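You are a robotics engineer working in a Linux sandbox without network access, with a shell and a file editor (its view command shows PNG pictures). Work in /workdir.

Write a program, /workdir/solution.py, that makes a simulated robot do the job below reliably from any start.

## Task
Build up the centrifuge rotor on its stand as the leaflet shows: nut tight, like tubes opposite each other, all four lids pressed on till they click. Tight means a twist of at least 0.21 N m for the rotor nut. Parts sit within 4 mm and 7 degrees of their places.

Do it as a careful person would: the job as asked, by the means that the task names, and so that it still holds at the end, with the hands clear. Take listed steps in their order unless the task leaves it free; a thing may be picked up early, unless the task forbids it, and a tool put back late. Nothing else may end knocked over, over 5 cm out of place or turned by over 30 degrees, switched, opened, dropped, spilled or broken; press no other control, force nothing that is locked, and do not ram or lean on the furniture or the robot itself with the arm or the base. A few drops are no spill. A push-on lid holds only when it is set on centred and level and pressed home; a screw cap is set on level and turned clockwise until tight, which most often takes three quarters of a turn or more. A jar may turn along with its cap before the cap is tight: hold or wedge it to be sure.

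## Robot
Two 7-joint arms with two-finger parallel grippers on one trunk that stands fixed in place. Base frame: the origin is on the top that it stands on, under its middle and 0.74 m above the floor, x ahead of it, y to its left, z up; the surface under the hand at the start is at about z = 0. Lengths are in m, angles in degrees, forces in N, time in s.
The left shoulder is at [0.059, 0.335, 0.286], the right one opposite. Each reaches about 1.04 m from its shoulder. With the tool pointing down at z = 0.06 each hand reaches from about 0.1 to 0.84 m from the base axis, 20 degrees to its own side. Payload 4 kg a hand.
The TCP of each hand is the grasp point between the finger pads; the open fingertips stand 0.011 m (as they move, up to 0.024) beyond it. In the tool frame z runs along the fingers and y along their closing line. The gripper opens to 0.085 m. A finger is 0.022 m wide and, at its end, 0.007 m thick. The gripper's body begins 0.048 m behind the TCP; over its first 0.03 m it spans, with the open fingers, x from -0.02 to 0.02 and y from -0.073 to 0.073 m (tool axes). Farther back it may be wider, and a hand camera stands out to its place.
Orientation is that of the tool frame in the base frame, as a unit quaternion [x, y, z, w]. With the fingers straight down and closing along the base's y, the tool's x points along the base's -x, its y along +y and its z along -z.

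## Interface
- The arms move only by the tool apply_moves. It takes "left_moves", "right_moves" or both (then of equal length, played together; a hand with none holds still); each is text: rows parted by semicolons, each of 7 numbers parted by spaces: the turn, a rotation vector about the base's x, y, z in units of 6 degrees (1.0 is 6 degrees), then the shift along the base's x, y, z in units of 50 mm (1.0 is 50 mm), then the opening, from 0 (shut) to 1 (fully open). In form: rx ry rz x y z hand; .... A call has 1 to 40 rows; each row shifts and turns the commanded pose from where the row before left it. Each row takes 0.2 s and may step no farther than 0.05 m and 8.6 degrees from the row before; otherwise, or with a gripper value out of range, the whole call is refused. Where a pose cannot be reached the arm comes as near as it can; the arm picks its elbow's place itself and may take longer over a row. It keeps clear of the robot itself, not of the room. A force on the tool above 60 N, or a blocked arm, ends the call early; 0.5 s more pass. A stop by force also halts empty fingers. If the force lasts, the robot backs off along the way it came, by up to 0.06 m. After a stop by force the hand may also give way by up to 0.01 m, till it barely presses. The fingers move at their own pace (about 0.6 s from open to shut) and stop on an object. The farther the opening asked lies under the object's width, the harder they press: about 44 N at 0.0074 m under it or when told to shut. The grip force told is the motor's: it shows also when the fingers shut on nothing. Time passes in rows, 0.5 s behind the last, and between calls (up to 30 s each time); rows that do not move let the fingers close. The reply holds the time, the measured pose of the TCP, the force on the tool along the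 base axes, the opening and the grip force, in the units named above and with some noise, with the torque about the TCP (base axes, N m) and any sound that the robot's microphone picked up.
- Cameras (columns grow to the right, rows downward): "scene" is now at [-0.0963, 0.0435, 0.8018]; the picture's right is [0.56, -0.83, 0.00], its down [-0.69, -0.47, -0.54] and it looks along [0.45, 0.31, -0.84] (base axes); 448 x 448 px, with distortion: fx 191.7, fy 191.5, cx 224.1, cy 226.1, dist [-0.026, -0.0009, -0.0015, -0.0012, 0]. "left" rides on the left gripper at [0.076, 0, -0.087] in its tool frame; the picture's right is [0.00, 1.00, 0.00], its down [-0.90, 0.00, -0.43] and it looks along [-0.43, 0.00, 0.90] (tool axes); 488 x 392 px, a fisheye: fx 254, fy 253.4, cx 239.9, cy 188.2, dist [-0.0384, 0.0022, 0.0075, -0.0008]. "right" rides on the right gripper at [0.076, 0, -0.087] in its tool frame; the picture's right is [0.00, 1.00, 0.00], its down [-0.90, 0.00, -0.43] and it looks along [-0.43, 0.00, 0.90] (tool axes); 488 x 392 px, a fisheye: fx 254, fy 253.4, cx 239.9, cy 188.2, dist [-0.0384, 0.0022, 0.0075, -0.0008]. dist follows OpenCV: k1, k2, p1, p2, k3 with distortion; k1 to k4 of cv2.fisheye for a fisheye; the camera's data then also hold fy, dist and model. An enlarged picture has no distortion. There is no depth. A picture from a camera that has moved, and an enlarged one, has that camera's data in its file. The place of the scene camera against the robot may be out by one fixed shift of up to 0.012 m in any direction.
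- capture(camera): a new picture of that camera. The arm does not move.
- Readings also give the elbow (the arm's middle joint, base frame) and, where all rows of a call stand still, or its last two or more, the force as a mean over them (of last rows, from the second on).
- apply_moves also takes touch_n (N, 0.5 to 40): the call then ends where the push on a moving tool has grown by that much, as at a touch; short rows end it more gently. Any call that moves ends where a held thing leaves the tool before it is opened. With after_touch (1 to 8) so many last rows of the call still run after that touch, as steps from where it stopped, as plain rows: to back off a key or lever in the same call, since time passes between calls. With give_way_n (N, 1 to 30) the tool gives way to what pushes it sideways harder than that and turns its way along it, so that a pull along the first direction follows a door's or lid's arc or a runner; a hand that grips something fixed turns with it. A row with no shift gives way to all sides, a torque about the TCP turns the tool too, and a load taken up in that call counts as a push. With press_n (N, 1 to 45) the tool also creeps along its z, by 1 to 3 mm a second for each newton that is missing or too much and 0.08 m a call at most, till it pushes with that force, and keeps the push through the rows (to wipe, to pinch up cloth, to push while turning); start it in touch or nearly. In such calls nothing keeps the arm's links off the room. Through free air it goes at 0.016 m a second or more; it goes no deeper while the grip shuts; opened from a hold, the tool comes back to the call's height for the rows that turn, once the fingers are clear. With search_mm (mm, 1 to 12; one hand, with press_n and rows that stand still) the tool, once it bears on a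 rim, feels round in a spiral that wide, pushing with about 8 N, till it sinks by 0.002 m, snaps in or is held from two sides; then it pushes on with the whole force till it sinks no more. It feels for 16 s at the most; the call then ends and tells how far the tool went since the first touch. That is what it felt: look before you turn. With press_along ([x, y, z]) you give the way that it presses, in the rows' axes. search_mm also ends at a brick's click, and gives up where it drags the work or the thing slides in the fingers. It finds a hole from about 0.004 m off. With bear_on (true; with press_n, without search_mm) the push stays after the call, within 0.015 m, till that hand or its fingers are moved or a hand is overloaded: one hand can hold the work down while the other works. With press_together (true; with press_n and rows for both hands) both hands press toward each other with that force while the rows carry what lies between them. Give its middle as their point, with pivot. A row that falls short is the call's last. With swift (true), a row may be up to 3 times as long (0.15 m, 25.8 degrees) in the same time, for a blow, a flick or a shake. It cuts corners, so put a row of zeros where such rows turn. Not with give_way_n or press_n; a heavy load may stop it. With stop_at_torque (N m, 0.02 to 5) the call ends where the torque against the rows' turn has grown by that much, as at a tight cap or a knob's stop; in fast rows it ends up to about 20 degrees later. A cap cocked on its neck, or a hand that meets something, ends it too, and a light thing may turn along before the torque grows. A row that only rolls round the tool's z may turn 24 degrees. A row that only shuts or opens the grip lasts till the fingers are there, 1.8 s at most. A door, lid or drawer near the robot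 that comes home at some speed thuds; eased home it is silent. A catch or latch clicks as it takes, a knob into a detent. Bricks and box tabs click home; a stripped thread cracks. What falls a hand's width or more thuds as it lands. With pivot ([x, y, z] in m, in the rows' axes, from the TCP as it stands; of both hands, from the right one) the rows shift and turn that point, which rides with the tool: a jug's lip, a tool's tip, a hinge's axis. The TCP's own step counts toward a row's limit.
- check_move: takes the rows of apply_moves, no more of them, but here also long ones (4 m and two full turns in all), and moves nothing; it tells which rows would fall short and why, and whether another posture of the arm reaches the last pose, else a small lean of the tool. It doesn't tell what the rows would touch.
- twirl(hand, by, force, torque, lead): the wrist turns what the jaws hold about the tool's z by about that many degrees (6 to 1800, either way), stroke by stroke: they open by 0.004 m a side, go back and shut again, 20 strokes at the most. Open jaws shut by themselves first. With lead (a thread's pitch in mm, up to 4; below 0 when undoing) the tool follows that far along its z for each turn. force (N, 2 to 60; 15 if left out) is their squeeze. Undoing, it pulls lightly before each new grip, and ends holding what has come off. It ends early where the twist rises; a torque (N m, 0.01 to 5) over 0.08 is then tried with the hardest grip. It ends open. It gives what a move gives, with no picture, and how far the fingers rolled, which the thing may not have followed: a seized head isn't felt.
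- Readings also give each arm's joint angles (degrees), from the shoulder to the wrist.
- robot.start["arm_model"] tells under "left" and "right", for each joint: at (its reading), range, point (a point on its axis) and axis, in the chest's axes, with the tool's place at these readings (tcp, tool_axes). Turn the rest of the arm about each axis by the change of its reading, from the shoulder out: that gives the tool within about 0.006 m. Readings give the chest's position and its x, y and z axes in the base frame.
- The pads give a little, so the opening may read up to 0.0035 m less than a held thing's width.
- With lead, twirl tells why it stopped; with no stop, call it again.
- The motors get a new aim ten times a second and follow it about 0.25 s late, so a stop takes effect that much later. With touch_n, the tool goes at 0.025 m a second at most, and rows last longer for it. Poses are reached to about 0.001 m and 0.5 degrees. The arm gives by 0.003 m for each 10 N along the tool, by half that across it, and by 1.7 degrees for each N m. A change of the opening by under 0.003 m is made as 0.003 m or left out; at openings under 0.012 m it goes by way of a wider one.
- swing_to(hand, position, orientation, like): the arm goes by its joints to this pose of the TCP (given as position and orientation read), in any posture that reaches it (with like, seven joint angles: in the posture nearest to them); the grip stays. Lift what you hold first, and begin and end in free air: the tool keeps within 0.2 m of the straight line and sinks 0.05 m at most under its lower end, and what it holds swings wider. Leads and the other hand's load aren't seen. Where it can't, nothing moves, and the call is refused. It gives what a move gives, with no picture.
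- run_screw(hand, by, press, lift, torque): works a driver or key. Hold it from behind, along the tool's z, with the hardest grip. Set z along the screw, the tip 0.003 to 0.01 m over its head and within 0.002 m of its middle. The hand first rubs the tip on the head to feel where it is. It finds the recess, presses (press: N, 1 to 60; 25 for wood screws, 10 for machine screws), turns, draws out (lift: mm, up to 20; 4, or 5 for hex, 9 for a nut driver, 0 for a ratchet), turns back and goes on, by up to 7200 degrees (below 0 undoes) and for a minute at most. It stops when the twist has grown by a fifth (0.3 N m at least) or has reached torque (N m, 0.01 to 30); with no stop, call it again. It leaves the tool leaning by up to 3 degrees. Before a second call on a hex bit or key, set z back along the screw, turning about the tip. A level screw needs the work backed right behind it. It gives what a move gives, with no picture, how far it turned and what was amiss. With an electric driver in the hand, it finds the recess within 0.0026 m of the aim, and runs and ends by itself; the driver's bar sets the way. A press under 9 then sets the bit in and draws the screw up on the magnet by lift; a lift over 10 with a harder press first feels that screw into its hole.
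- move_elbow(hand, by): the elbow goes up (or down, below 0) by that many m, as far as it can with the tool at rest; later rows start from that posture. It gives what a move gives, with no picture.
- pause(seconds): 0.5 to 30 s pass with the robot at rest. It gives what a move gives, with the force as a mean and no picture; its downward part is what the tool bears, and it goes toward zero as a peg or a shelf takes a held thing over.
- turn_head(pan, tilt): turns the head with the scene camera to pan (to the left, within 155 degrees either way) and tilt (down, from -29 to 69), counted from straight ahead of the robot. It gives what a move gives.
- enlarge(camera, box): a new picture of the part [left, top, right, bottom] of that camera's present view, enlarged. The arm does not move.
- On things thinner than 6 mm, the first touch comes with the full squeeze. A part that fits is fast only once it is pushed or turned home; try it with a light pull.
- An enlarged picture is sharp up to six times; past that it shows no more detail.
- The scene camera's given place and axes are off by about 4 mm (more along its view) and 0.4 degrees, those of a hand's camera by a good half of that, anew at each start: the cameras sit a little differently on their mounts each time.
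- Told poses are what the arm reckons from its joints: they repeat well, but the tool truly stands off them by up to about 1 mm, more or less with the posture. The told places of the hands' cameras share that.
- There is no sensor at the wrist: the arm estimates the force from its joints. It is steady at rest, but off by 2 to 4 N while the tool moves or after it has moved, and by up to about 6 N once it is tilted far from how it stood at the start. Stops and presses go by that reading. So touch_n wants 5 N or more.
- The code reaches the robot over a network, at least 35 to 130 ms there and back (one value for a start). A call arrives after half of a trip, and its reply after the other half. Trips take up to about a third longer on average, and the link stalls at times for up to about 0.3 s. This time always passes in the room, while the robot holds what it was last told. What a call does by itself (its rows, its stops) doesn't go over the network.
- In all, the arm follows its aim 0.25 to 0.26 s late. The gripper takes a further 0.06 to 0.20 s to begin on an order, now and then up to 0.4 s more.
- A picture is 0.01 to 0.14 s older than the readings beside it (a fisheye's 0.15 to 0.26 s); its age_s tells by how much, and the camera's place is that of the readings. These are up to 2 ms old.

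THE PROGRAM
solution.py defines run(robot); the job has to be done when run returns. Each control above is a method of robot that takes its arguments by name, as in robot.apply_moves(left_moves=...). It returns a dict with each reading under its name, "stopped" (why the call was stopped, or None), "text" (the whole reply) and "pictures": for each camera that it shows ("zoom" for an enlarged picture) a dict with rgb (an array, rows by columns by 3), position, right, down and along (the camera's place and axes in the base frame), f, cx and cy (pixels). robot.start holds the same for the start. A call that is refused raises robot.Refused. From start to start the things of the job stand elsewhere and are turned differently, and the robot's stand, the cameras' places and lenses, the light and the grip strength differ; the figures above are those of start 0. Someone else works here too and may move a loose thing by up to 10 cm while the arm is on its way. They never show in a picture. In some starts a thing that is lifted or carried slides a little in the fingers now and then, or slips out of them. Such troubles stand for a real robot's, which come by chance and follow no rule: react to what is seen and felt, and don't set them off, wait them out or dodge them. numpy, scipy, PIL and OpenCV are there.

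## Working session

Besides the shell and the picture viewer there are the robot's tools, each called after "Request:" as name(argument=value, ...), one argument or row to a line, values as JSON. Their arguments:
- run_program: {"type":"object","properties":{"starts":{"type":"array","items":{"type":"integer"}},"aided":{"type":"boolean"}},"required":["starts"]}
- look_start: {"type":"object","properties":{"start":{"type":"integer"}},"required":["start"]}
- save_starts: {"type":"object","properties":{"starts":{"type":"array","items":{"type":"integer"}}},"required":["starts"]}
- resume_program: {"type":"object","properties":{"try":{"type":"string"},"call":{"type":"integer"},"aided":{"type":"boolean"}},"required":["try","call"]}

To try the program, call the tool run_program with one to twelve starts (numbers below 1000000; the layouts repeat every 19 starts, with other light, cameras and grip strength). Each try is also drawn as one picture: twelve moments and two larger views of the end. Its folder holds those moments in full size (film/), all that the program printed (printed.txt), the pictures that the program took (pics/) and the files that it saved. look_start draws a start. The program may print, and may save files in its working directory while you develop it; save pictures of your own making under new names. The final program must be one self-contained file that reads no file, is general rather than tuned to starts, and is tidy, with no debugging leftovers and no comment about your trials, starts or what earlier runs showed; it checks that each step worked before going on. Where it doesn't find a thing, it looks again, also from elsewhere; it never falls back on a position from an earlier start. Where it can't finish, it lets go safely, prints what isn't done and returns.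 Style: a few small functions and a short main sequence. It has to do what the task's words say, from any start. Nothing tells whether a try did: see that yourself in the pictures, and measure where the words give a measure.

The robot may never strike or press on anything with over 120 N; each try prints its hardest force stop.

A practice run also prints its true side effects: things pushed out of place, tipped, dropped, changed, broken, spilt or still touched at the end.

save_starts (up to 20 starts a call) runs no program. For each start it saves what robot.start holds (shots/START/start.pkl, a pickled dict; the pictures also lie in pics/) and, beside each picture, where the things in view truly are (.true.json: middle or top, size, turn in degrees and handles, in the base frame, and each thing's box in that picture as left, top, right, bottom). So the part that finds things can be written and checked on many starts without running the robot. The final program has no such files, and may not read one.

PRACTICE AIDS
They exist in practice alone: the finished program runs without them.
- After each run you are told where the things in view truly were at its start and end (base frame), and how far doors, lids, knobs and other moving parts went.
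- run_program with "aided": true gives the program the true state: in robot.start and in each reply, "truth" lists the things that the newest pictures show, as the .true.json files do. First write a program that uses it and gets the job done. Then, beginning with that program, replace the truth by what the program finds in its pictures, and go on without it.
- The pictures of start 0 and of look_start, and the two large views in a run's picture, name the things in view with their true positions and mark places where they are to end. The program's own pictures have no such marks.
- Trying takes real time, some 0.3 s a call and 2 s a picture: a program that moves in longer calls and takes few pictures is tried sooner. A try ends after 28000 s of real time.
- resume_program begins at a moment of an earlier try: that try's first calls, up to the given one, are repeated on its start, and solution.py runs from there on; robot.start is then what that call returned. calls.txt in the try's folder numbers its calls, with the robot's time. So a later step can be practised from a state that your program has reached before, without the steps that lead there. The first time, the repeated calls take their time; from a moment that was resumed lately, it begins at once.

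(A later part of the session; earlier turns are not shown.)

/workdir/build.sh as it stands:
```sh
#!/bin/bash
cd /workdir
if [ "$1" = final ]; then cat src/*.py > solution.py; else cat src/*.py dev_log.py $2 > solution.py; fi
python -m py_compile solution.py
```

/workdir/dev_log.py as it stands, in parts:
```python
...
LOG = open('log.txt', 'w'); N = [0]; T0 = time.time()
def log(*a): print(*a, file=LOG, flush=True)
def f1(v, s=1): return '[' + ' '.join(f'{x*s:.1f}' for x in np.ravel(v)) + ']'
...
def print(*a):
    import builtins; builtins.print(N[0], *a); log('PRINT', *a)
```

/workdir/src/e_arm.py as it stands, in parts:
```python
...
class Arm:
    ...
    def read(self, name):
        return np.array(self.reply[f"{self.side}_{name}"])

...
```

```bash
cd /workdir && cat src/f_job.py
```

```text
# ---------------------------------------------------------------- the job

CLEAR_FIT = 0.24
SLOT_RADIUS = 0.078
# For each kind: the height of its foot when it is home, and where it first meets the rotor.
HOME = {YOKE: (0.061, 0.112), NUT: (0.104, 0.112), BUCKET: (0.013, 0.075), LID: (0.0865, 0.093),
        NARROW_ADAPTER: (0.017, 0.093), WIDE_ADAPTER: (0.017, 0.093),
        NARROW_TUBE: (0.021, 0.105), WIDE_TUBE: (0.021, 0.105)}
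TUBES = {NARROW_TUBE: NARROW_ADAPTER, WIDE_TUBE: WIDE_ADAPTER}
NUT_TIGHT, NUT_TORQUE, NUT_PITCH = 0.095, 0.35, 1.5
STEPS = [(YOKE, None), (NUT, None), *[(BUCKET, slot) for slot in (0, 2, 1, 3)],
         (NARROW_ADAPTER, 0), (NARROW_ADAPTER, 2), (WIDE_ADAPTER, 1), (WIDE_ADAPTER, 3),
         (NARROW_TUBE, 0), (NARROW_TUBE, 2), (WIDE_TUBE, 1), (WIDE_TUBE, 3), *[(LID, slot) for slot in (0, 2, 1, 3)]]


class Bench:
    """What is known of the stand, the parts fitted to it and the loose parts round it."""

    def __init__(self, arm):
        self.arm, self.stand, self.loose, self.fitted = arm, None, [], {}
        self.taken, self.held = None, None
        self.random = np.random.default_rng(0)

    def obstacles(self, *but):
        return [part for part in [self.stand, *self.loose, *self.fitted.values()] if part not in but]

    def missing(self):
        known = [part.kind for part in self.obstacles() if part]
        return [kind for kind in KINDS if known.count(kind) < kind.count and kind is not RACK]

    def seat(self, kind, slot):
        """Where the foot of a part belongs."""
        frame = self.fitted.get((YOKE, None), self.stand).frame
        if slot is not None:
            frame = frame @ pose(SLOT_RADIUS * heading(90.0 * slot), turn("z", 90.0 * slot + 90))
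        return shifted(frame, (HOME[kind][0] - frame[2, 3]) * UP)


def measure(arm, kind, frame, slack, pivot=None):
    """The part at about frame, fitted to a close-up, or None where it does not show."""
    part = fit([arm.close_up(kind, frame)], kind, frame, slack, pivot)
    return part if part.score > CLEAR_FIT else None


def take_stock(bench, pictures):
    side = bench.arm.side
    found = [part for part in detect(pictures, KINDS, SHOULDER[side] * [1, 0.8, 0] + [0.47, 0, 0], 0.56) if part.score > 0.2]
    stands = [part for part in found if part.kind is STAND]
    bench.stand = stands[0] if stands and not bench.fitted else bench.stand
    bench.loose = []
    for kind in KINDS[1:] if bench.stand else []:
        wanted = kind.count - sum(part.kind is kind for part in bench.fitted.values())
        parts = [part for part in found if part.kind is kind and flat(part.foot - bench.stand.foot) > STAND.radius]
        bench.loose += [turned_to_lugs(pictures, part) if kind is BUCKET else part for part in parts[:wanted]]


def survey(bench):
    """Looks over the top in front of the arm, and again from other sides while parts are missing."""
    arm, pictures = bench.arm, []
    outward = np.sign(SHOULDER[arm.side][1])
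    spots = [(x, y) for y, order in ((-0.18, 1), (0.12, -1)) for x in (0.14, 0.36, 0.58, 0.8)[::order]]
    arm.grip(OPEN)
    for yaw, offset in ((0, 0), (70, 0.08), (-70, -0.08)):
        for x, y in spots:
            arm.swing(view_pose(arm.side, SHOULDER[arm.side] * [1, 1, 0] + [x + offset, y * outward, 0], yaw))
            arm.call("pause", seconds=0.5)
            pictures.append(arm.capture())
        take_stock(bench, pictures)
        if not bench.stand or not bench.missing():
            break
    return pictures


def calibrate(bench):
    """Finds how the hand camera truly sits, from one part seen at two heights and from opposite sides."""
    arm, shoulder = bench.arm, SHOULDER[bench.arm.side]
    part = min((part for part in bench.loose if part.kind in (BUCKET, WIDE_ADAPTER, NARROW_ADAPTER)),
               key=lambda part: abs(flat(part.foot - shoulder) - 0.44))
    kind, views = part.kind, []
    for yaw in bearing(part.foot - shoulder) + np.array([-90.0, 90]):
        for back, height in ((0.12, 0.32), (0, 0.19), (0, 0.32)):
            goal = pose(part.foot - back * heading(yaw) + height * UP, tool_axes(yaw, 0.0))
            arm.swing(goal) if back else arm.go(goal)
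            arm.call("pause", seconds=0.5)
            picture = arm.close_up(kind, part.frame, 0.018)
            seen = fit([picture], kind, part.frame, [14, 14, 6, 0, 0, 0])
            edges = kind.edges(seen.frame, picture.eye)
            views.append((picture, edge_matches(picture, picture.gradients(1.2), seen.frame, edges, 1.5)))

    def errors(guess):
        frame, misfits = shifted(part.frame, np.r_[guess[6:], 0] / 1000), []
        for picture, matches in views:
            picture.camera = picture.told @ nudge(guess[:6] * CAMERA_DOUBT)
            misfits.append(misfit(picture, frame, matches) * matches[3] * pixel_size(picture, part.foot) / 0.001)
        return np.concatenate([guess[:6], *misfits])

    rough = least_squares(errors, np.zeros(8))
    arm.correction = nudge(least_squares(errors, rough.x, loss="soft_l1", f_scale=0.5).x[:6] * CAMERA_DOUBT)
    return np.median(abs(rough.fun)) < 0.4


CAMERA_DOUBT = np.array([0.004, 0.004, 0.004, 0.3, 0.3, 0.3])


def seat_costs(bench, kind, slot, goals):
    seat = bench.seat(kind, slot)
    beneath = [part for (_, at), part in bench.fitted.items() if at == slot or part.kind is YOKE]
    paths = seat_paths(seat, goals)
    return paths, *path_costs(bench.arm.side, paths, kind.width + JAW_PLAY, bench.obstacles(bench.stand, *beneath))


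def plan_pick(bench, kind, slot, parts, daring):
    """The easiest of the parts, with a path to a grip from which it can also be seated."""
    held, side = grips(kind), bench.arm.side
    later = seat_costs(bench, kind, slot, (bench.seat(kind, slot) @ held).reshape(-1, 4, 4))[2]
    fold = 2 if kind is BUCKET else len(YAWS)
    later = np.tile(later.reshape(fold, -1).min(0), fold) + np.where(PITCHES < 0, PITCHES / 8, PITCHES / 25).ravel() ** 2
    if kind is BUCKET:
        askew = abs(wrap(YAWS.ravel(), 180))
        later += np.where(askew > 30, 12, (askew / 20) ** 2)
    plans = []
    for part in parts:
        paths = pick_paths((part.frame @ held).reshape(-1, 4, 4))
        joints, costs = path_costs(side, paths, kind.width + JAW_PLAY, bench.obstacles(part))
        costs = costs + later + daring * bench.random.random(len(costs))
        plans.append((costs.min(), part, paths[costs.argmin()], joints[costs.argmin()]))
    cost, *plan = min(plans, key=lambda plan: plan[0], default=[np.inf])
    if cost == np.inf:
        raise Trouble(f"no {kind.name} can be taken")
    return plan


def holding(arm, kind):
    return arm.opening < kind.width and abs(arm.read("width") - kind.width) < 0.006


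def check_surroundings(bench, part):
    for seen in detect([bench.arm.capture()], KINDS[2:], part.foot, 0.13):
        known = any(flat(seen.foot - other.foot) < other.kind.radius + 0.01 for other in bench.obstacles())
        if seen.score > 0.4 and not known:
            raise Trouble(f"a {seen.kind.name} has been moved")


def reach_for(arm, part, path):
    """From over the part, looks at it and lowers the open fingers round it; gives the path as corrected."""
    kind = part.kind
    seen = measure(arm, kind, part.frame, [8, 8, 4 * (kind in TUBES), 0, 0, 12 * bool(kind.fold)])
    if not seen:
        raise Trouble(f"the {kind.name} is not where it was")
    path, part.frame = shifted(path, seen.foot - part.foot), seen.frame
    arm.opening = kind.width + JAW_PLAY
    arm.go(shifted(path[2], UP * (kind.height - kind.grip + 0.012)))
    arm.move(path[2], touch_n=8)
    arm.arrive(path[2])
    if not measure(arm, kind, part.frame, [3, 3, 3, 0, 0, 0]):
        raise Trouble(f"the {kind.name} is not between the fingers")
    return path


def carry(bench, goal, joints=None):
    """Moves with the held part, by a swing where joints are given."""
    arm, kind = bench.arm, bench.taken.kind
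    arm.go(goal) if joints is None else arm.swing(goal, joints)
    if not holding(arm, kind):
        raise Trouble(f"the {kind.name} has slipped out")


def pick(bench, kind, slot, attempt):
    """Takes a loose part of this kind and lifts it."""
    arm = bench.arm
    part, path, joints = plan_pick(bench, kind, slot, [p for p in bench.loose if p.kind is kind], 2 * attempt)
    arm.swing(path[0], joints)
    arm.go(path[1])
    if attempt < 2:
        check_surroundings(bench, part)
    path = reach_for(arm, part, path)
    arm.grip(kind.width - 0.012 if kind.width > 0.03 else 0)
    bench.taken, bench.held = part, np.linalg.inv(arm.tool) @ part.frame
    bench.held[1, 3] = 0
    bench.loose.remove(part)
    for goal in path[1::-1]:
        carry(bench, goal)


def measure_held(bench):
    """Finds how the part lies in the fingers now."""
    arm, kind = bench.arm, bench.taken.kind
    frame = arm.tool @ bench.held
    axis, jaws = frame[:3, 2], arm.tool[:3, 1]
    pivot = pose(Part(kind, frame).at(kind.grip + 0.012), np.c_[np.cross(jaws, axis), jaws, axis])
    pictures, twist = [arm.close_up(kind, frame, 0.02)], bool(kind.fold)
    slacks = [3, 0.6, 4, 0, 3, 4 * twist], [14, 0.6, 22, 0, 22, 4 * twist]
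    seen = max((fit(pictures, kind, frame, slack, pivot) for slack in slacks), key=lambda part: part.score)
    if seen.score < CLEAR_FIT:
        raise Trouble(f"the {kind.name} does not show in the fingers")
    bench.held = np.linalg.inv(arm.tool) @ seen.frame


def measure_seat(bench, kind, slot):
    """Looks at what takes the part and gives the pose of the part's foot in it."""
    if kind is YOKE:
        base, slack = bench.stand, [8, 8, 0, 0, 0, 0]
    elif kind in (NUT, BUCKET):
        base, slack = bench.fitted[YOKE, None], [6, 6, 0, 0, 0, 10]
    else:
        base, slack = bench.fitted[TUBES.get(kind, BUCKET), slot], [5, 5, 0, 0, 0, 0]
    seen = measure(bench.arm, base.kind, base.frame, slack)
    if not seen:
        raise Trouble(f"the {base.kind.name} is not where it was")
    base.frame, seat = seen.frame, bench.seat(kind, slot)
    return bench.seat(kind, slot) if kind in (YOKE, NUT, BUCKET) else shifted(seat, (base.foot - seat[:3, 3]) * [1, 1, 0])


def insert(bench, kind, slot, attempt):
    """Brings the held part to its seat, lowers it till it bears, and lets go."""
    arm = bench.arm
    turns = pose(np.zeros(3), turn("z", np.arange(0.0, 360, 180 if kind is BUCKET else 10)))
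    paths, joints, costs = seat_costs(bench, kind, slot, bench.seat(kind, slot) @ turns @ np.linalg.inv(bench.held))
    costs += (abs(joints - arm.read("joint angles")).max(1) / 180) ** 2 + attempt * bench.random.random(len(costs))
    best = costs.argmin()
    carry(bench, paths[best, 0], joints[best])
    carry(bench, paths[best, 1])
    seat = measure_seat(bench, kind, slot) @ turns[best]
    measure_held(bench)
    path = seat_paths(seat, seat @ np.linalg.inv(bench.held))
    home, entry = HOME[kind]
    deepest = 0.013 if kind in TUBES.values() else -0.004
    carry(bench, path[2])
    for height in (entry - home + 0.02, entry - home + 0.004, deepest):
        if arm.move(shifted(path[3], height * UP), touch_n=10):
            break
    if (arm.tool @ bench.held)[2, 3] > home + max(deepest, 0) + 0.003:
        raise Trouble(f"the {kind.name} did not go in")
    arm.grip(kind.width + JAW_PLAY)
    bench.taken = None
    withdraw(arm)
    return Part(kind, seat)


def withdraw(arm):
    """Lifts the hand straight out of the parts, then up and back to travel height."""
    path = pick_paths(arm.tool)
    if arm.tool[2, 3] < TRAVEL_HEIGHT - 0.01:
        arm.move(path[1] if path[1, 2, 3] < TRAVEL_HEIGHT else raised(arm.tool, TRAVEL_HEIGHT))
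    if arm.tool[2, 3] < TRAVEL_HEIGHT - 0.01:
        arm.move(path[0])


def hover_upright(bench, part, height):
    """Brings the open hand, fingers straight down, over a part on the rotor; gives the path down to that height."""
    arm = bench.arm
    paths = pick_paths(pose(part.at(height), tool_axes(YAWS[:, 0], 0 * YAWS[:, 0])))
    joints, costs = path_costs(arm.side, paths, part.kind.width + JAW_PLAY, [])
    best = (costs + (abs(joints - arm.read("joint angles")).max(1) / 60) ** 2).argmin()
    arm.swing(paths[best, 0], joints[best])
    arm.opening = OPEN
    arm.go(shifted(raised(paths[best, 2], 0.21), -0.04 * paths[best, 2, :3, 0]))
    return shifted(paths[best], -part.foot)


def inspect(bench, part):
    """The part as it sits at about its seat, and the path over it counted from its foot."""
    path = hover_upright(bench, part, 0.0245)
    seen = measure(bench.arm, part.kind, part.frame, [5, 5, 10, 0, 0, 10 * bool(part.kind.fold)])
    if not seen:
        raise Trouble(f"the {part.kind.name} is not in its seat")
    return seen, path


def tighten(arm, nut, path):
    arm.go(shifted(path[1], nut.foot))
    reach_for(arm, nut, shifted(path, nut.foot))
    for _ in range(6):
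        reply = arm.call("twirl", hand=arm.side, by=720, force=20, torque=NUT_TORQUE, lead=NUT_PITCH)
        if "torque asked" in reply["text"]:
            return
    raise Trouble("the nut does not come tight")


def press_home(arm, part, force):
    """Presses on the top of a seated part with shut fingers, harder step by step, till it clicks or up to force."""
    top, clicks = pose(part.at(part.kind.height + 0.024), arm.tool[:3, :3]), arm.clicks
    arm.grip(0)
    arm.go(shifted(top, 0.015 * UP))
    at_rest = arm.read("wrist_force")[2]
    arm.move(shifted(top, -0.015 * UP), touch_n=6)
    for _ in range(20):
        if arm.clicks > clicks or arm.read("wrist_force")[2] - at_rest > force:
            break
        arm.move(shifted(top, (arm.tool[2, 3] - top[2, 3] - 0.003) * UP))
    arm.move(shifted(arm.tool, 0.06 * UP))


def finish(bench, part, slot, clicks):
    """Checks the part in its seat, and makes it fast where it is a nut or a lid."""
    arm, kind = bench.arm, part.kind
    seen, path = inspect(bench, part)
    if kind is NUT:
        tighten(arm, Part(kind, shifted(seen.frame, (part.foot - seen.foot) * UP)), path)
        part = Part(kind, shifted(part.frame, (NUT_TIGHT - part.foot[2]) * UP))
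    elif kind is LID and arm.clicks == clicks:
        press_home(arm, seen, 50)
        if arm.clicks == clicks:
            raise Trouble("the lid did not click")
    elif seen.foot[2] > part.foot[2] + 0.003 and kind is not YOKE:
        press_home(arm, seen, 30)
    else:
        path = None
    if path is not None:
        withdraw(arm)
        seen = inspect(bench, part)[0]
    if abs(seen.foot[2] - part.foot[2]) > 0.003:
        raise Trouble(f"the {kind.name} is not home")
    bench.fitted[kind, slot] = Part(kind, shifted(seen.frame, (part.foot - seen.foot) * UP))
    withdraw(arm)


def put_back(bench):
    arm, part = bench.arm, bench.taken
    path = pick_paths(part.frame @ np.linalg.inv(bench.held))
    arm.swing(path[0])
    arm.go(path[1])
    arm.move(shifted(path[2], -0.004 * UP), touch_n=8)
    arm.grip(part.kind.width + JAW_PLAY)
    bench.taken = None
    withdraw(arm)


def recover(bench, keep):
    """Gets the hand clear after a trouble; keeps a held part for another try, or else takes stock anew."""
    arm = bench.arm
    if bench.taken and not holding(arm, bench.taken.kind):
        bench.taken = None
    withdraw(arm)
    if bench.taken and not keep:
        put_back(bench)
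    if not bench.taken:
        survey(bench)


def fit_part(bench, kind, slot):
    for attempt in range(5):
        try:
            if attempt:
                recover(bench, keep=attempt != 3)
            if not bench.taken:
                pick(bench, kind, slot, attempt)
            clicks = bench.arm.clicks
            finish(bench, insert(bench, kind, slot, attempt), slot, clicks)
            return True
        except Trouble as trouble:
            print(f"{kind.name}: {trouble}")
    return False


def run(robot):
    left, right = Arm(robot, "left"), Arm(robot, "right")
    arm, idle = (left, right) if robot.start["head pan, tilt"][0] > 0 else (right, left)
    idle.swing(pose(SHOULDER[idle.side] * [1, 1.3, 0] + [0.3, 0, 0.45], tool_axes(0.0, 0.0)))
    withdraw(arm)
    bench = Bench(arm)
    pictures = survey(bench)
    calibrate(bench)
    take_stock(bench, [Picture(picture.data, arm.correction) for picture in pictures])
    for kind, slot in STEPS:
        if not fit_part(bench, kind, slot):
            return print("not done")
```

```bash
cd /workdir && python - <<'E'
s=open('dev_log.py').read()
s=s.replace("def log(*a): print(*a, file=LOG, flush=True)","def log(*a): LOG.write(' '.join(map(str, a)) + '\\n'); LOG.flush()")
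open('dev_log.py','w').write(s)
E
./build.sh dev && df -h /workdir | tail -1 && ls runs | tail -5
```

```text
/dev/vda        252G  1.8G   80G   3% /
010_start37
011_start0
012_start39
012_start44
012_start45
```

Request:
run_program(
  starts=[39,44,45],
  aided=true,
)

```text
start 39: the program ran to its end; ended at 749 s after 259 calls; force stops 0; side effects: none; picture: runs/013_start39/film.png
truly, at the start (base frame, m): rotor stand middle [0.541, 0.267, 0.056], turned 180.0 degrees; rotor yoke middle [0.782, 0.223, 0.017], turned -177.0 degrees; rotor bucket middle [0.371, 0.425, 0.04], turned -101.0 degrees; wide tube adapter middle [0.668, 0.524, 0.044], turned -85.0 degrees; wide harvest tube middle [0.242, 0.299, 0.058], turned 29.0 degrees; rotor bucket middle [0.365, 0.312, 0.04], turned -14.0 degrees; narrow tube adapter middle [0.851, 0.507, 0.044], turned 174.0 degrees; narrow harvest tube middle [0.386, 0.228, 0.063], turned 178.0 degrees; rotor bucket middle [0.582, 0.51, 0.04], turned -82.0 degrees; wide tube adapter middle [0.774, 0.468, 0.044], turned 33.0 degrees; wide harvest tube middle [0.184, 0.274, 0.058], turned -79.0 degrees; rotor bucket middle [0.141, 0.196, 0.04], turned 84.0 degrees; narrow tube adapter middle [0.725, 0.384, 0.044], turned -57.0 degrees; narrow harvest tube middle [0.322, 0.23, 0.063], turned 178.0 degrees; rotor nut middle [0.5, 0.441, 0.009], turned 166.0 degrees; bucket lid middle [0.16, 0.447, 0.03], turned 11.0 degrees
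truly, at the end (base frame, m): rotor stand middle [0.541, 0.267, 0.056], turned 180.0 degrees; rotor yoke middle [0.541, 0.267, 0.078], turned -140.0 degrees; rotor bucket middle [0.371, 0.425, 0.04], turned -101.0 degrees; wide tube adapter middle [0.668, 0.524, 0.044], turned -85.0 degrees; wide harvest tube middle [0.242, 0.299, 0.058], turned 29.0 degrees; rotor bucket middle [0.365, 0.312, 0.04], turned -14.0 degrees; narrow tube adapter middle [0.851, 0.507, 0.044], turned 174.0 degrees; narrow harvest tube middle [0.386, 0.228, 0.063], turned 178.0 degrees; rotor bucket middle [0.582, 0.51, 0.04], turned -82.0 degrees; wide tube adapter middle [0.774, 0.468, 0.044], turned 33.0 degrees; wide harvest tube middle [0.184, 0.274, 0.058], turned -79.0 degrees; rotor bucket middle [0.141, 0.196, 0.04], turned 84.0 degrees; narrow tube adapter middle [0.725, 0.384, 0.044], turned -57.0 degrees; narrow harvest tube middle [0.322, 0.23, 0.063], turned 178.0 degrees; rotor nut middle [0.541, 0.267, 0.104], turned 151.0 degrees; bucket lid middle [0.16, 0.447, 0.03], turned 11.0 degrees
53 yoke: the hand fell short (stopped in row 4 (left hand): the held thing left the tool; the commanded pose is now the measured one)
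142 nut: the nut is not home
172 nut: the nut is not where it was
201 nut: the nut is not where it was
230 nut: the nut is not where it was
259 nut: the nut is not where it was
259 not done

start 44: the program ran to its end; ended at 1324 s after 500 calls; force stops 0; side effects: none; picture: runs/013_start44/film.png
truly, at the start (base frame, m): rotor stand middle [0.455, -0.124, 0.056], turned 0.0 degrees; rotor yoke middle [0.226, -0.064, 0.017], turned 85.0 degrees; rotor bucket middle [0.529, -0.285, 0.04], turned 89.0 degrees; wide tube adapter middle [0.519, -0.374, 0.044], turned -177.0 degrees; wide harvest tube middle [0.672, -0.138, 0.058], turned 64.0 degrees; rotor bucket middle [0.68, -0.237, 0.04], turned 14.0 degrees; narrow tube adapter middle [0.322, -0.28, 0.044], turned 79.0 degrees; narrow harvest tube middle [0.63, -0.052, 0.063], turned 0.0 degrees; rotor bucket middle [0.631, -0.332, 0.04], turned 98.0 degrees; wide tube adapter middle [0.432, -0.324, 0.044], turned 179.0 degrees; wide harvest tube middle [0.767, -0.019, 0.058], turned -49.0 degrees; rotor bucket middle [0.859, -0.076, 0.04], turned 20.0 degrees; narrow tube adapter middle [0.158, -0.274, 0.044], turned 5.0 degrees; narrow harvest tube middle [0.694, -0.053, 0.063], turned 0.0 degrees; rotor nut middle [0.28, -0.218, 0.009], turned 169.0 degrees; bucket lid middle [0.872, -0.184, 0.03], turned 151.0 degrees
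truly, at the end (base frame, m): rotor stand middle [0.455, -0.124, 0.056], turned 0.0 degrees; rotor yoke middle [0.454, -0.124, 0.078], turned 10.0 degrees; rotor bucket middle [0.44, -0.047, 0.053], turned 101.0 degrees; wide tube adapter middle [0.519, -0.374, 0.044], turned -177.0 degrees; wide harvest tube middle [0.672, -0.138, 0.058], turned 64.0 degrees; rotor bucket middle [0.378, -0.139, 0.053], turned 11.0 degrees; narrow tube adapter middle [0.322, -0.28, 0.044], turned 79.0 degrees; narrow harvest tube middle [0.63, -0.052, 0.063], turned 0.0 degrees; rotor bucket middle [0.531, -0.11, 0.053], turned -169.0 degrees; wide tube adapter middle [0.432, -0.324, 0.044], turned 179.0 degrees; wide harvest tube middle [0.767, -0.019, 0.058], turned -49.0 degrees; rotor bucket middle [0.468, -0.201, 0.053], turned 100.0 degrees; narrow tube adapter middle [0.158, -0.274, 0.044], turned 5.0 degrees; narrow harvest tube middle [0.694, -0.053, 0.063], turned 0.0 degrees; rotor nut middle [0.455, -0.124, 0.104], turned -115.0 degrees; bucket lid middle [0.872, -0.184, 0.03], turned 151.0 degrees
207 bucket: the bucket is not home
281 bucket: no bucket can be taken
354 bucket: no bucket can be taken
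427 bucket: no bucket can be taken
500 bucket: no bucket can be taken
500 not done

start 45: the program ran to its end; ended at 1060 s after 385 calls; force stops 0; side effects: rot bucket3 is still touched; picture: runs/013_start45/film.png
truly, at the start (base frame, m): rotor stand middle [0.614, 0.197, 0.056], turned 170.0 degrees; rotor yoke middle [0.874, 0.178, 0.017], turned -109.0 degrees; rotor bucket middle [0.608, 0.382, 0.04], turned -100.0 degrees; wide tube adapter middle [0.708, 0.371, 0.044], turned -72.0 degrees; wide harvest tube middle [0.223, 0.093, 0.058], turned 118.0 degrees; rotor bucket middle [0.405, 0.372, 0.04], turned -95.0 degrees; narrow tube adapter middle [0.839, 0.464, 0.044], turned 64.0 degrees; narrow harvest tube middle [0.439, 0.212, 0.063], turned -178.0 degrees; rotor bucket middle [0.32, 0.308, 0.04], turned -170.0 degrees; wide tube adapter middle [0.464, 0.445, 0.044], turned -96.0 degrees; wide harvest tube middle [0.179, 0.205, 0.058], turned 139.0 degrees; rotor bucket middle [0.231, 0.314, 0.04], turned 91.0 degrees; narrow tube adapter middle [0.685, 0.465, 0.044], turned -55.0 degrees; narrow harvest tube middle [0.375, 0.21, 0.063], turned -178.0 degrees; rotor nut middle [0.251, 0.382, 0.009], turned -76.0 degrees; bucket lid middle [0.371, 0.452, 0.03], turned 179.0 degrees
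truly, at the end (base frame, m): rotor stand middle [0.614, 0.197, 0.056], turned 170.0 degrees; rotor yoke middle [0.614, 0.197, 0.078], turned -72.0 degrees; rotor bucket middle [0.589, 0.272, 0.053], turned -72.0 degrees; wide tube adapter middle [0.708, 0.371, 0.044], turned -72.0 degrees; wide harvest tube middle [0.223, 0.093, 0.058], turned 118.0 degrees; rotor bucket middle [0.539, 0.172, 0.053], turned 19.0 degrees; narrow tube adapter middle [0.839, 0.464, 0.044], turned 64.0 degrees; narrow harvest tube middle [0.439, 0.212, 0.063], turned -178.0 degrees; rotor bucket middle [0.637, 0.123, 0.053], turned 108.0 degrees; wide tube adapter middle [0.464, 0.445, 0.044], turned -96.0 degrees; wide harvest tube middle [0.179, 0.205, 0.058], turned 139.0 degrees; rotor bucket middle [0.539, 0.173, 0.133], turned 18.0 degrees; narrow tube adapter middle [0.685, 0.465, 0.044], turned -55.0 degrees; narrow harvest tube middle [0.375, 0.21, 0.063], turned -178.0 degrees; rotor nut middle [0.614, 0.197, 0.104], turned -15.0 degrees; bucket lid middle [0.371, 0.452, 0.03], turned 179.0 degrees
182 bucket: the bucket is not home
273 bucket: the bucket did not go in
281 bucket: the bucket did not go in
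377 bucket: the bucket did not go in
385 bucket: the bucket did not go in
385 not done
```

```bash
cd /workdir && grep -v -E '^[0-9]+ (apply|swing)' runs/013_start39/log.txt | cut -c1-220 | head -60; echo; sed -n '/^4[0-9] /,/^6[0-9] /p' runs/013_start39/log.txt | cut -c1-260 | head -50
```

```text
STOCK [('stand', '[542.5 266.5]', 0.83), ('rack', '[360.0 196.5]', 0.32), ('yoke', '[782.5 224.0]', 0.35), ('nut', '[502.5 439.0]', 0.74), ('bucket', '[375.0 424.0]', 0.66), ('bucket', '[582.5 511.5]', 0.6), ('bucket', '
   29 fit bucket score 0.58 foot [369.4 422.2 -1.3] d=[5.1 3.0 -1.3][0.0 0.0 0.0] truth-fit [1.6 2.8 1.3] tilt 0
   32 fit bucket score 0.54 foot [369.0 423.6 -2.3] d=[5.8 1.6 -2.3][0.0 0.0 0.0] truth-fit [2.0 1.4 2.3] tilt 0
   35 fit bucket score 0.60 foot [369.0 422.9 -2.6] d=[5.6 2.3 -2.6][0.0 0.0 0.0] truth-fit [2.0 2.1 2.6] tilt 0
   38 fit bucket score 0.64 foot [370.2 427.6 -1.2] d=[5.5 -2.5 -1.2][0.0 0.0 0.0] truth-fit [0.8 -2.6 1.2] tilt 0
   41 fit bucket score 0.54 foot [370.6 426.1 -1.8] d=[4.7 -1.2 -1.8][0.0 0.0 0.0] truth-fit [0.4 -1.1 1.8] tilt 0
   44 fit bucket score 0.59 foot [370.6 427.2 -1.6] d=[5.0 -2.2 -1.6][0.0 0.0 0.0] truth-fit [0.4 -2.2 1.6] tilt 0
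CAL True [-0.6 0.2 -0.3] [-0.38 -0.14  0.05]
STOCK [('stand', '[540.0 269.0]', 0.81), ('rack', '[357.5 196.5]', 0.32), ('yoke', '[780.0 224.0]', 0.32), ('nut', '[500.0 441.5]', 0.74), ('bucket', '[370.0 426.5]', 0.65), ('bucket', '[580.0 511.5]', 0.6), ('bucket', '
PLAN yoke None at [780.0 224.0 0.0] yaw -6 pitch 15
   48 fit yoke score 0.56 foot [780.7 223.6 0.0] d=[0.6 -0.5 0.0][0.0 0.0 -1.8] truth-fit [1.3 -0.6 0.0] tilt 0
   51 fit yoke score 0.35 foot [781.0 223.8 -1.7] d=[0.4 0.1 -1.7][0.0 0.0 -0.0] truth-fit [1.0 -0.8 1.7] tilt 0
PRINT yoke: the hand fell short (stopped in row 4 (left hand): the held thing left the tool; the commanded pose is now the measured one)
STOCK [('stand', '[540.0 269.0]', 0.83), ('rack', '[357.5 196.5]', 0.32), ('yoke', '[780.0 224.0]', 0.37), ('nut', '[500.0 441.5]', 0.74), ('bucket', '[370.0 424.0]', 0.63), ('bucket', '[365.0 314.0]', 0.59), ('bucket', 
PLAN yoke None at [780.0 224.0 0.0] yaw 4 pitch 15
   84 fit yoke score 0.56 foot [782.0 221.5 0.0] d=[1.8 -2.6 0.0][0.0 0.0 -0.6] truth-fit [1.0 -0.5 0.0] tilt 0
   87 fit yoke score 0.35 foot [782.5 221.2 -1.8] d=[0.5 -0.4 -1.8][0.0 0.0 0.0] truth-fit [0.5 -0.2 1.8] tilt 0
   93 fit stand score 0.47 foot [539.9 267.7 0.0] d=[-0.1 -1.3 0.0][0.0 0.0 0.0] truth-fit [1.1 -0.7 0.0] tilt 0
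   94 fit yoke held score 0.39 foot [495.1 231.1 166.3] d=[0.2 -0.5 -3.4][0.0 2.7 0.1] truth-fit [0.5 -0.5 3.7] tilt 0
   94 fit yoke held score 0.39 foot [495.1 231.1 166.2] d=[0.2 -0.5 -3.4][0.0 2.7 0.1] truth-fit [0.5 -0.5 3.8] tilt 0
   104 fit yoke score 0.59 foot [539.2 266.7 61.0] d=[-1.1 -0.3 0.0][0.0 0.0 0.3] truth-fit [1.8 0.3 -0.0] tilt 0
PLAN nut None at [500.0 441.5 0.0] yaw -10 pitch 0
   109 fit nut score 0.61 foot [499.0 440.7 0.0] d=[-1.0 -0.8 0.0][0.0 0.0 0.0] truth-fit [1.0 0.3 0.0] tilt 0
   112 fit nut score 0.51 foot [499.2 440.9 -0.3] d=[0.2 0.2 -0.3][0.0 0.0 0.0] truth-fit [0.8 0.1 0.3] tilt 0
   118 fit yoke score 0.55 foot [539.3 267.0 61.0] d=[0.2 0.1 0.0][0.0 0.0 -0.0] truth-fit [1.7 0.0 0.0] tilt 0
   119 fit nut held score 0.48 foot [482.8 287.4 169.3] d=[-0.6 0.2 -0.2][-0.0 0.2 -0.0] truth-fit [1.2 -0.5 0.7] tilt 0
   119 fit nut held score 0.48 foot [482.8 287.4 169.3] d=[-0.6 0.2 -0.2][-0.0 0.2 0.0] truth-fit [1.2 -0.5 0.7] tilt 0
   129 fit nut score 0.53 foot [539.5 267.1 103.2] d=[0.1 0.1 -0.8][0.0 0.0 -0.0] truth-fit [1.5 -0.1 0.8] tilt 0
   131 fit nut score 0.58 foot [540.1 267.0 104.0] d=[0.6 0.0 0.0][0.0 0.0 -0.0] truth-fit [0.9 0.0 0.0] tilt 0
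   134 fit nut score 0.53 foot [539.6 267.2 103.6] d=[-0.5 0.1 -0.4][0.0 0.0 -0.0] truth-fit [1.4 -0.2 0.4] tilt 0
135 twirl {'by': 720} t=319.9/330 p=[540.0 267.5 125.5] F=[-0.3 -3.6 0.2] w=47.6  ['fingers rolled: 720.0', 'strokes: 5']
136 twirl {'by': 720} t=379.7/380 p=[540.2 267.5 122.3] F=[0.9 -0.8 1.1] w=47.6  ['fingers rolled: 720.0', 'strokes: 5']
137 twirl {'by': 720} t=447.6/443 p=[540.5 267.5 120.2] F=[0.0 -2.2 -0.9] w=48.0  ['fingers rolled: 680.0', 'strokes: 6', 'stopped: the twist at the wrist rose to the torque asked for']
   142 fit nut score 0.39 foot [540.7 267.6 90.6] d=[1.3 0.8 -4.4][0.0 0.0 -0.0] truth-fit [0.3 -0.6 4.4] tilt 0
PRINT nut: the nut is not home
STOCK [('stand', '[539.9 267.7]', 0.83), ('rack', '[357.5 196.5]', 0.31), ('nut', '[310.0 -226.0]', 0.41), ('bucket', '[580.0 511.5]', 0.59), ('bucket', '[372.5 426.5]', 0.59), ('bucket', '[365.0 316.5]', 0.58), ('bucket
PLAN nut None at [310.0 -226.0 0.0] yaw -150 pitch 0
   172 fit nut score 0.14 foot [312.2 -232.0 0.0] d=[2.2 -6.0 0.0][0.0 0.0 0.0]
PRINT nut: the nut is not where it was
STOCK [('stand', '[539.9 267.7]', 0.83), ('rack', '[357.5 196.5]', 0.3), ('nut', '[310.0 -228.5]', 0.41), ('bucket', '[580.0 511.5]', 0.62), ('bucket', '[372.5 424.0]', 0.59), ('bucket', '[365.0 314.0]', 0.58), ('bucket'
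PLAN nut None at [310.0 -228.5 0.0] yaw -20 pitch 0
   201 fit nut score 0.12 foot [302.5 -233.2 0.0] d=[-7.5 -4.7 0.0][0.0 0.0 0.0]
PRINT nut: the nut is not where it was
STOCK [('stand', '[539.9 267.7]', 0.83), ('rack', '[357.5 196.5]', 0.32), ('nut', '[310.0 -228.5]', 0.41), ('bucket', '[370.0 426.5]', 0.63), ('bucket', '[580.0 511.5]', 0.59), ('bucket', '[365.0 314.0]', 0.59), ('bucket
PLAN nut None at [310.0 -228.5 0.0] yaw -150 pitch 0
   230 fit nut score 0.14 foot [312.2 -231.9 0.0] d=[2.2 -3.4 0.0][0.0 0.0 0.0]
PRINT nut: the nut is not where it was
STOCK [('stand', '[539.9 267.7]', 0.83), ('rack', '[357.5 196.5]', 0.32), ('nut', '[310.0 -228.5]', 0.41), ('bucket', '[370.0 424.0]', 0.66), ('bucket', '[365.0 314.0]', 0.62), ('bucket', '[580.0 511.5]', 0.58), ('bucket
PLAN nut None at [310.0 -228.5 0.0] yaw -100 pitch 5
   259 fit nut score 0.12 foot [309.2 -230.5 0.0] d=[-0.8 -2.0 0.0][0.0 0.0 0.0]
PRINT nut: the nut is not where it was
PRINT not done

42 apply  t=91.4/96 p=[375.8 423.9 320.4] F=[0.0 -1.7 0.0] w=85.0  
   44 fit bucket score 0.59 foot [370.6 427.2 -1.6] d=[5.0 -2.2 -1.6][0.0 0.0 0.0] truth-fit [0.4 -2.2 1.6] tilt 0
CAL True [-0.6 0.2 -0.3] [-0.38 -0.14  0.05]
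STOCK [('stand', '[540.0 269.0]', 0.81), ('rack', '[357.5 196.5]', 0.32), ('yoke', '[780.0 224.0]', 0.32), ('nut', '[500.0 441.5]', 0.74), ('bucket', '[370.0 426.5]', 0.65), ('bucket', '[580.0 511.5]', 0.6), ('bucket', '[365.0 314.0]', 0.57), ('bucket', '[140.
PLAN yoke None at [780.0 224.0 0.0] yaw -6 pitch 15
45 swing  t=122.6/149 p=[744.0 227.5 309.4] F=[0.3 -0.9 -1.3] w=85.0 q=[9, 45, 0, 40, 1, 80, -4] 
46 apply  t=124.6/150 p=[777.0 224.4 182.0] F=[0.5 0.4 -0.8] w=85.0  
   48 fit yoke score 0.56 foot [780.7 223.6 0.0] d=[0.6 -0.5 0.0][0.0 0.0 -1.8] truth-fit [1.3 -0.6 0.0] tilt 0
49 apply  t=127.1/153 p=[777.9 224.7 69.6] F=[0.1 -1.6 -1.0] w=52.3  
50 apply {'touch_n': 8} t=129.0/154 p=[777.7 223.2 41.9] F=[0.9 -0.8 -1.2] w=52.3  
   51 fit yoke score 0.35 foot [781.0 223.8 -1.7] d=[0.4 0.1 -1.7][0.0 0.0 -0.0] truth-fit [1.0 -0.8 1.7] tilt 0
52 apply  t=130.1/156 p=[777.8 223.5 42.2] F=[1.2 -0.1 -1.6] w=39.8  
53 apply  t=131.5/157 p=[778.5 223.5 122.4] F=[0.8 -0.6 -0.6] w=28.5  ['stopped in row 4 (left hand): the held thing left the tool; the commanded pose is now the measured one']
PRINT yoke: the hand fell short (stopped in row 4 (left hand): the held thing left the tool; the commanded pose is now the measured one)
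54 apply  t=133.5/158 p=[778.3 223.5 261.6] F=[0.7 -1.1 -0.8] w=28.5  
55 apply  t=134.7/159 p=[765.8 224.4 310.5] F=[0.0 0.1 -1.6] w=28.5  
56 apply  t=136.1/159 p=[766.2 224.6 310.5] F=[-0.9 0.0 -1.3] w=84.6  
57 swing  t=141.2/163 p=[154.7 150.1 335.9] F=[0.3 -0.3 -0.1] w=84.6 q=[80, -18, -3, 117, 14, 79, -86] 
60 swing  t=145.4/165 p=[374.7 150.6 335.7] F=[-0.3 -0.6 0.1] w=84.6 q=[41, -2, 4, 105, 10, 65, -40] 
```

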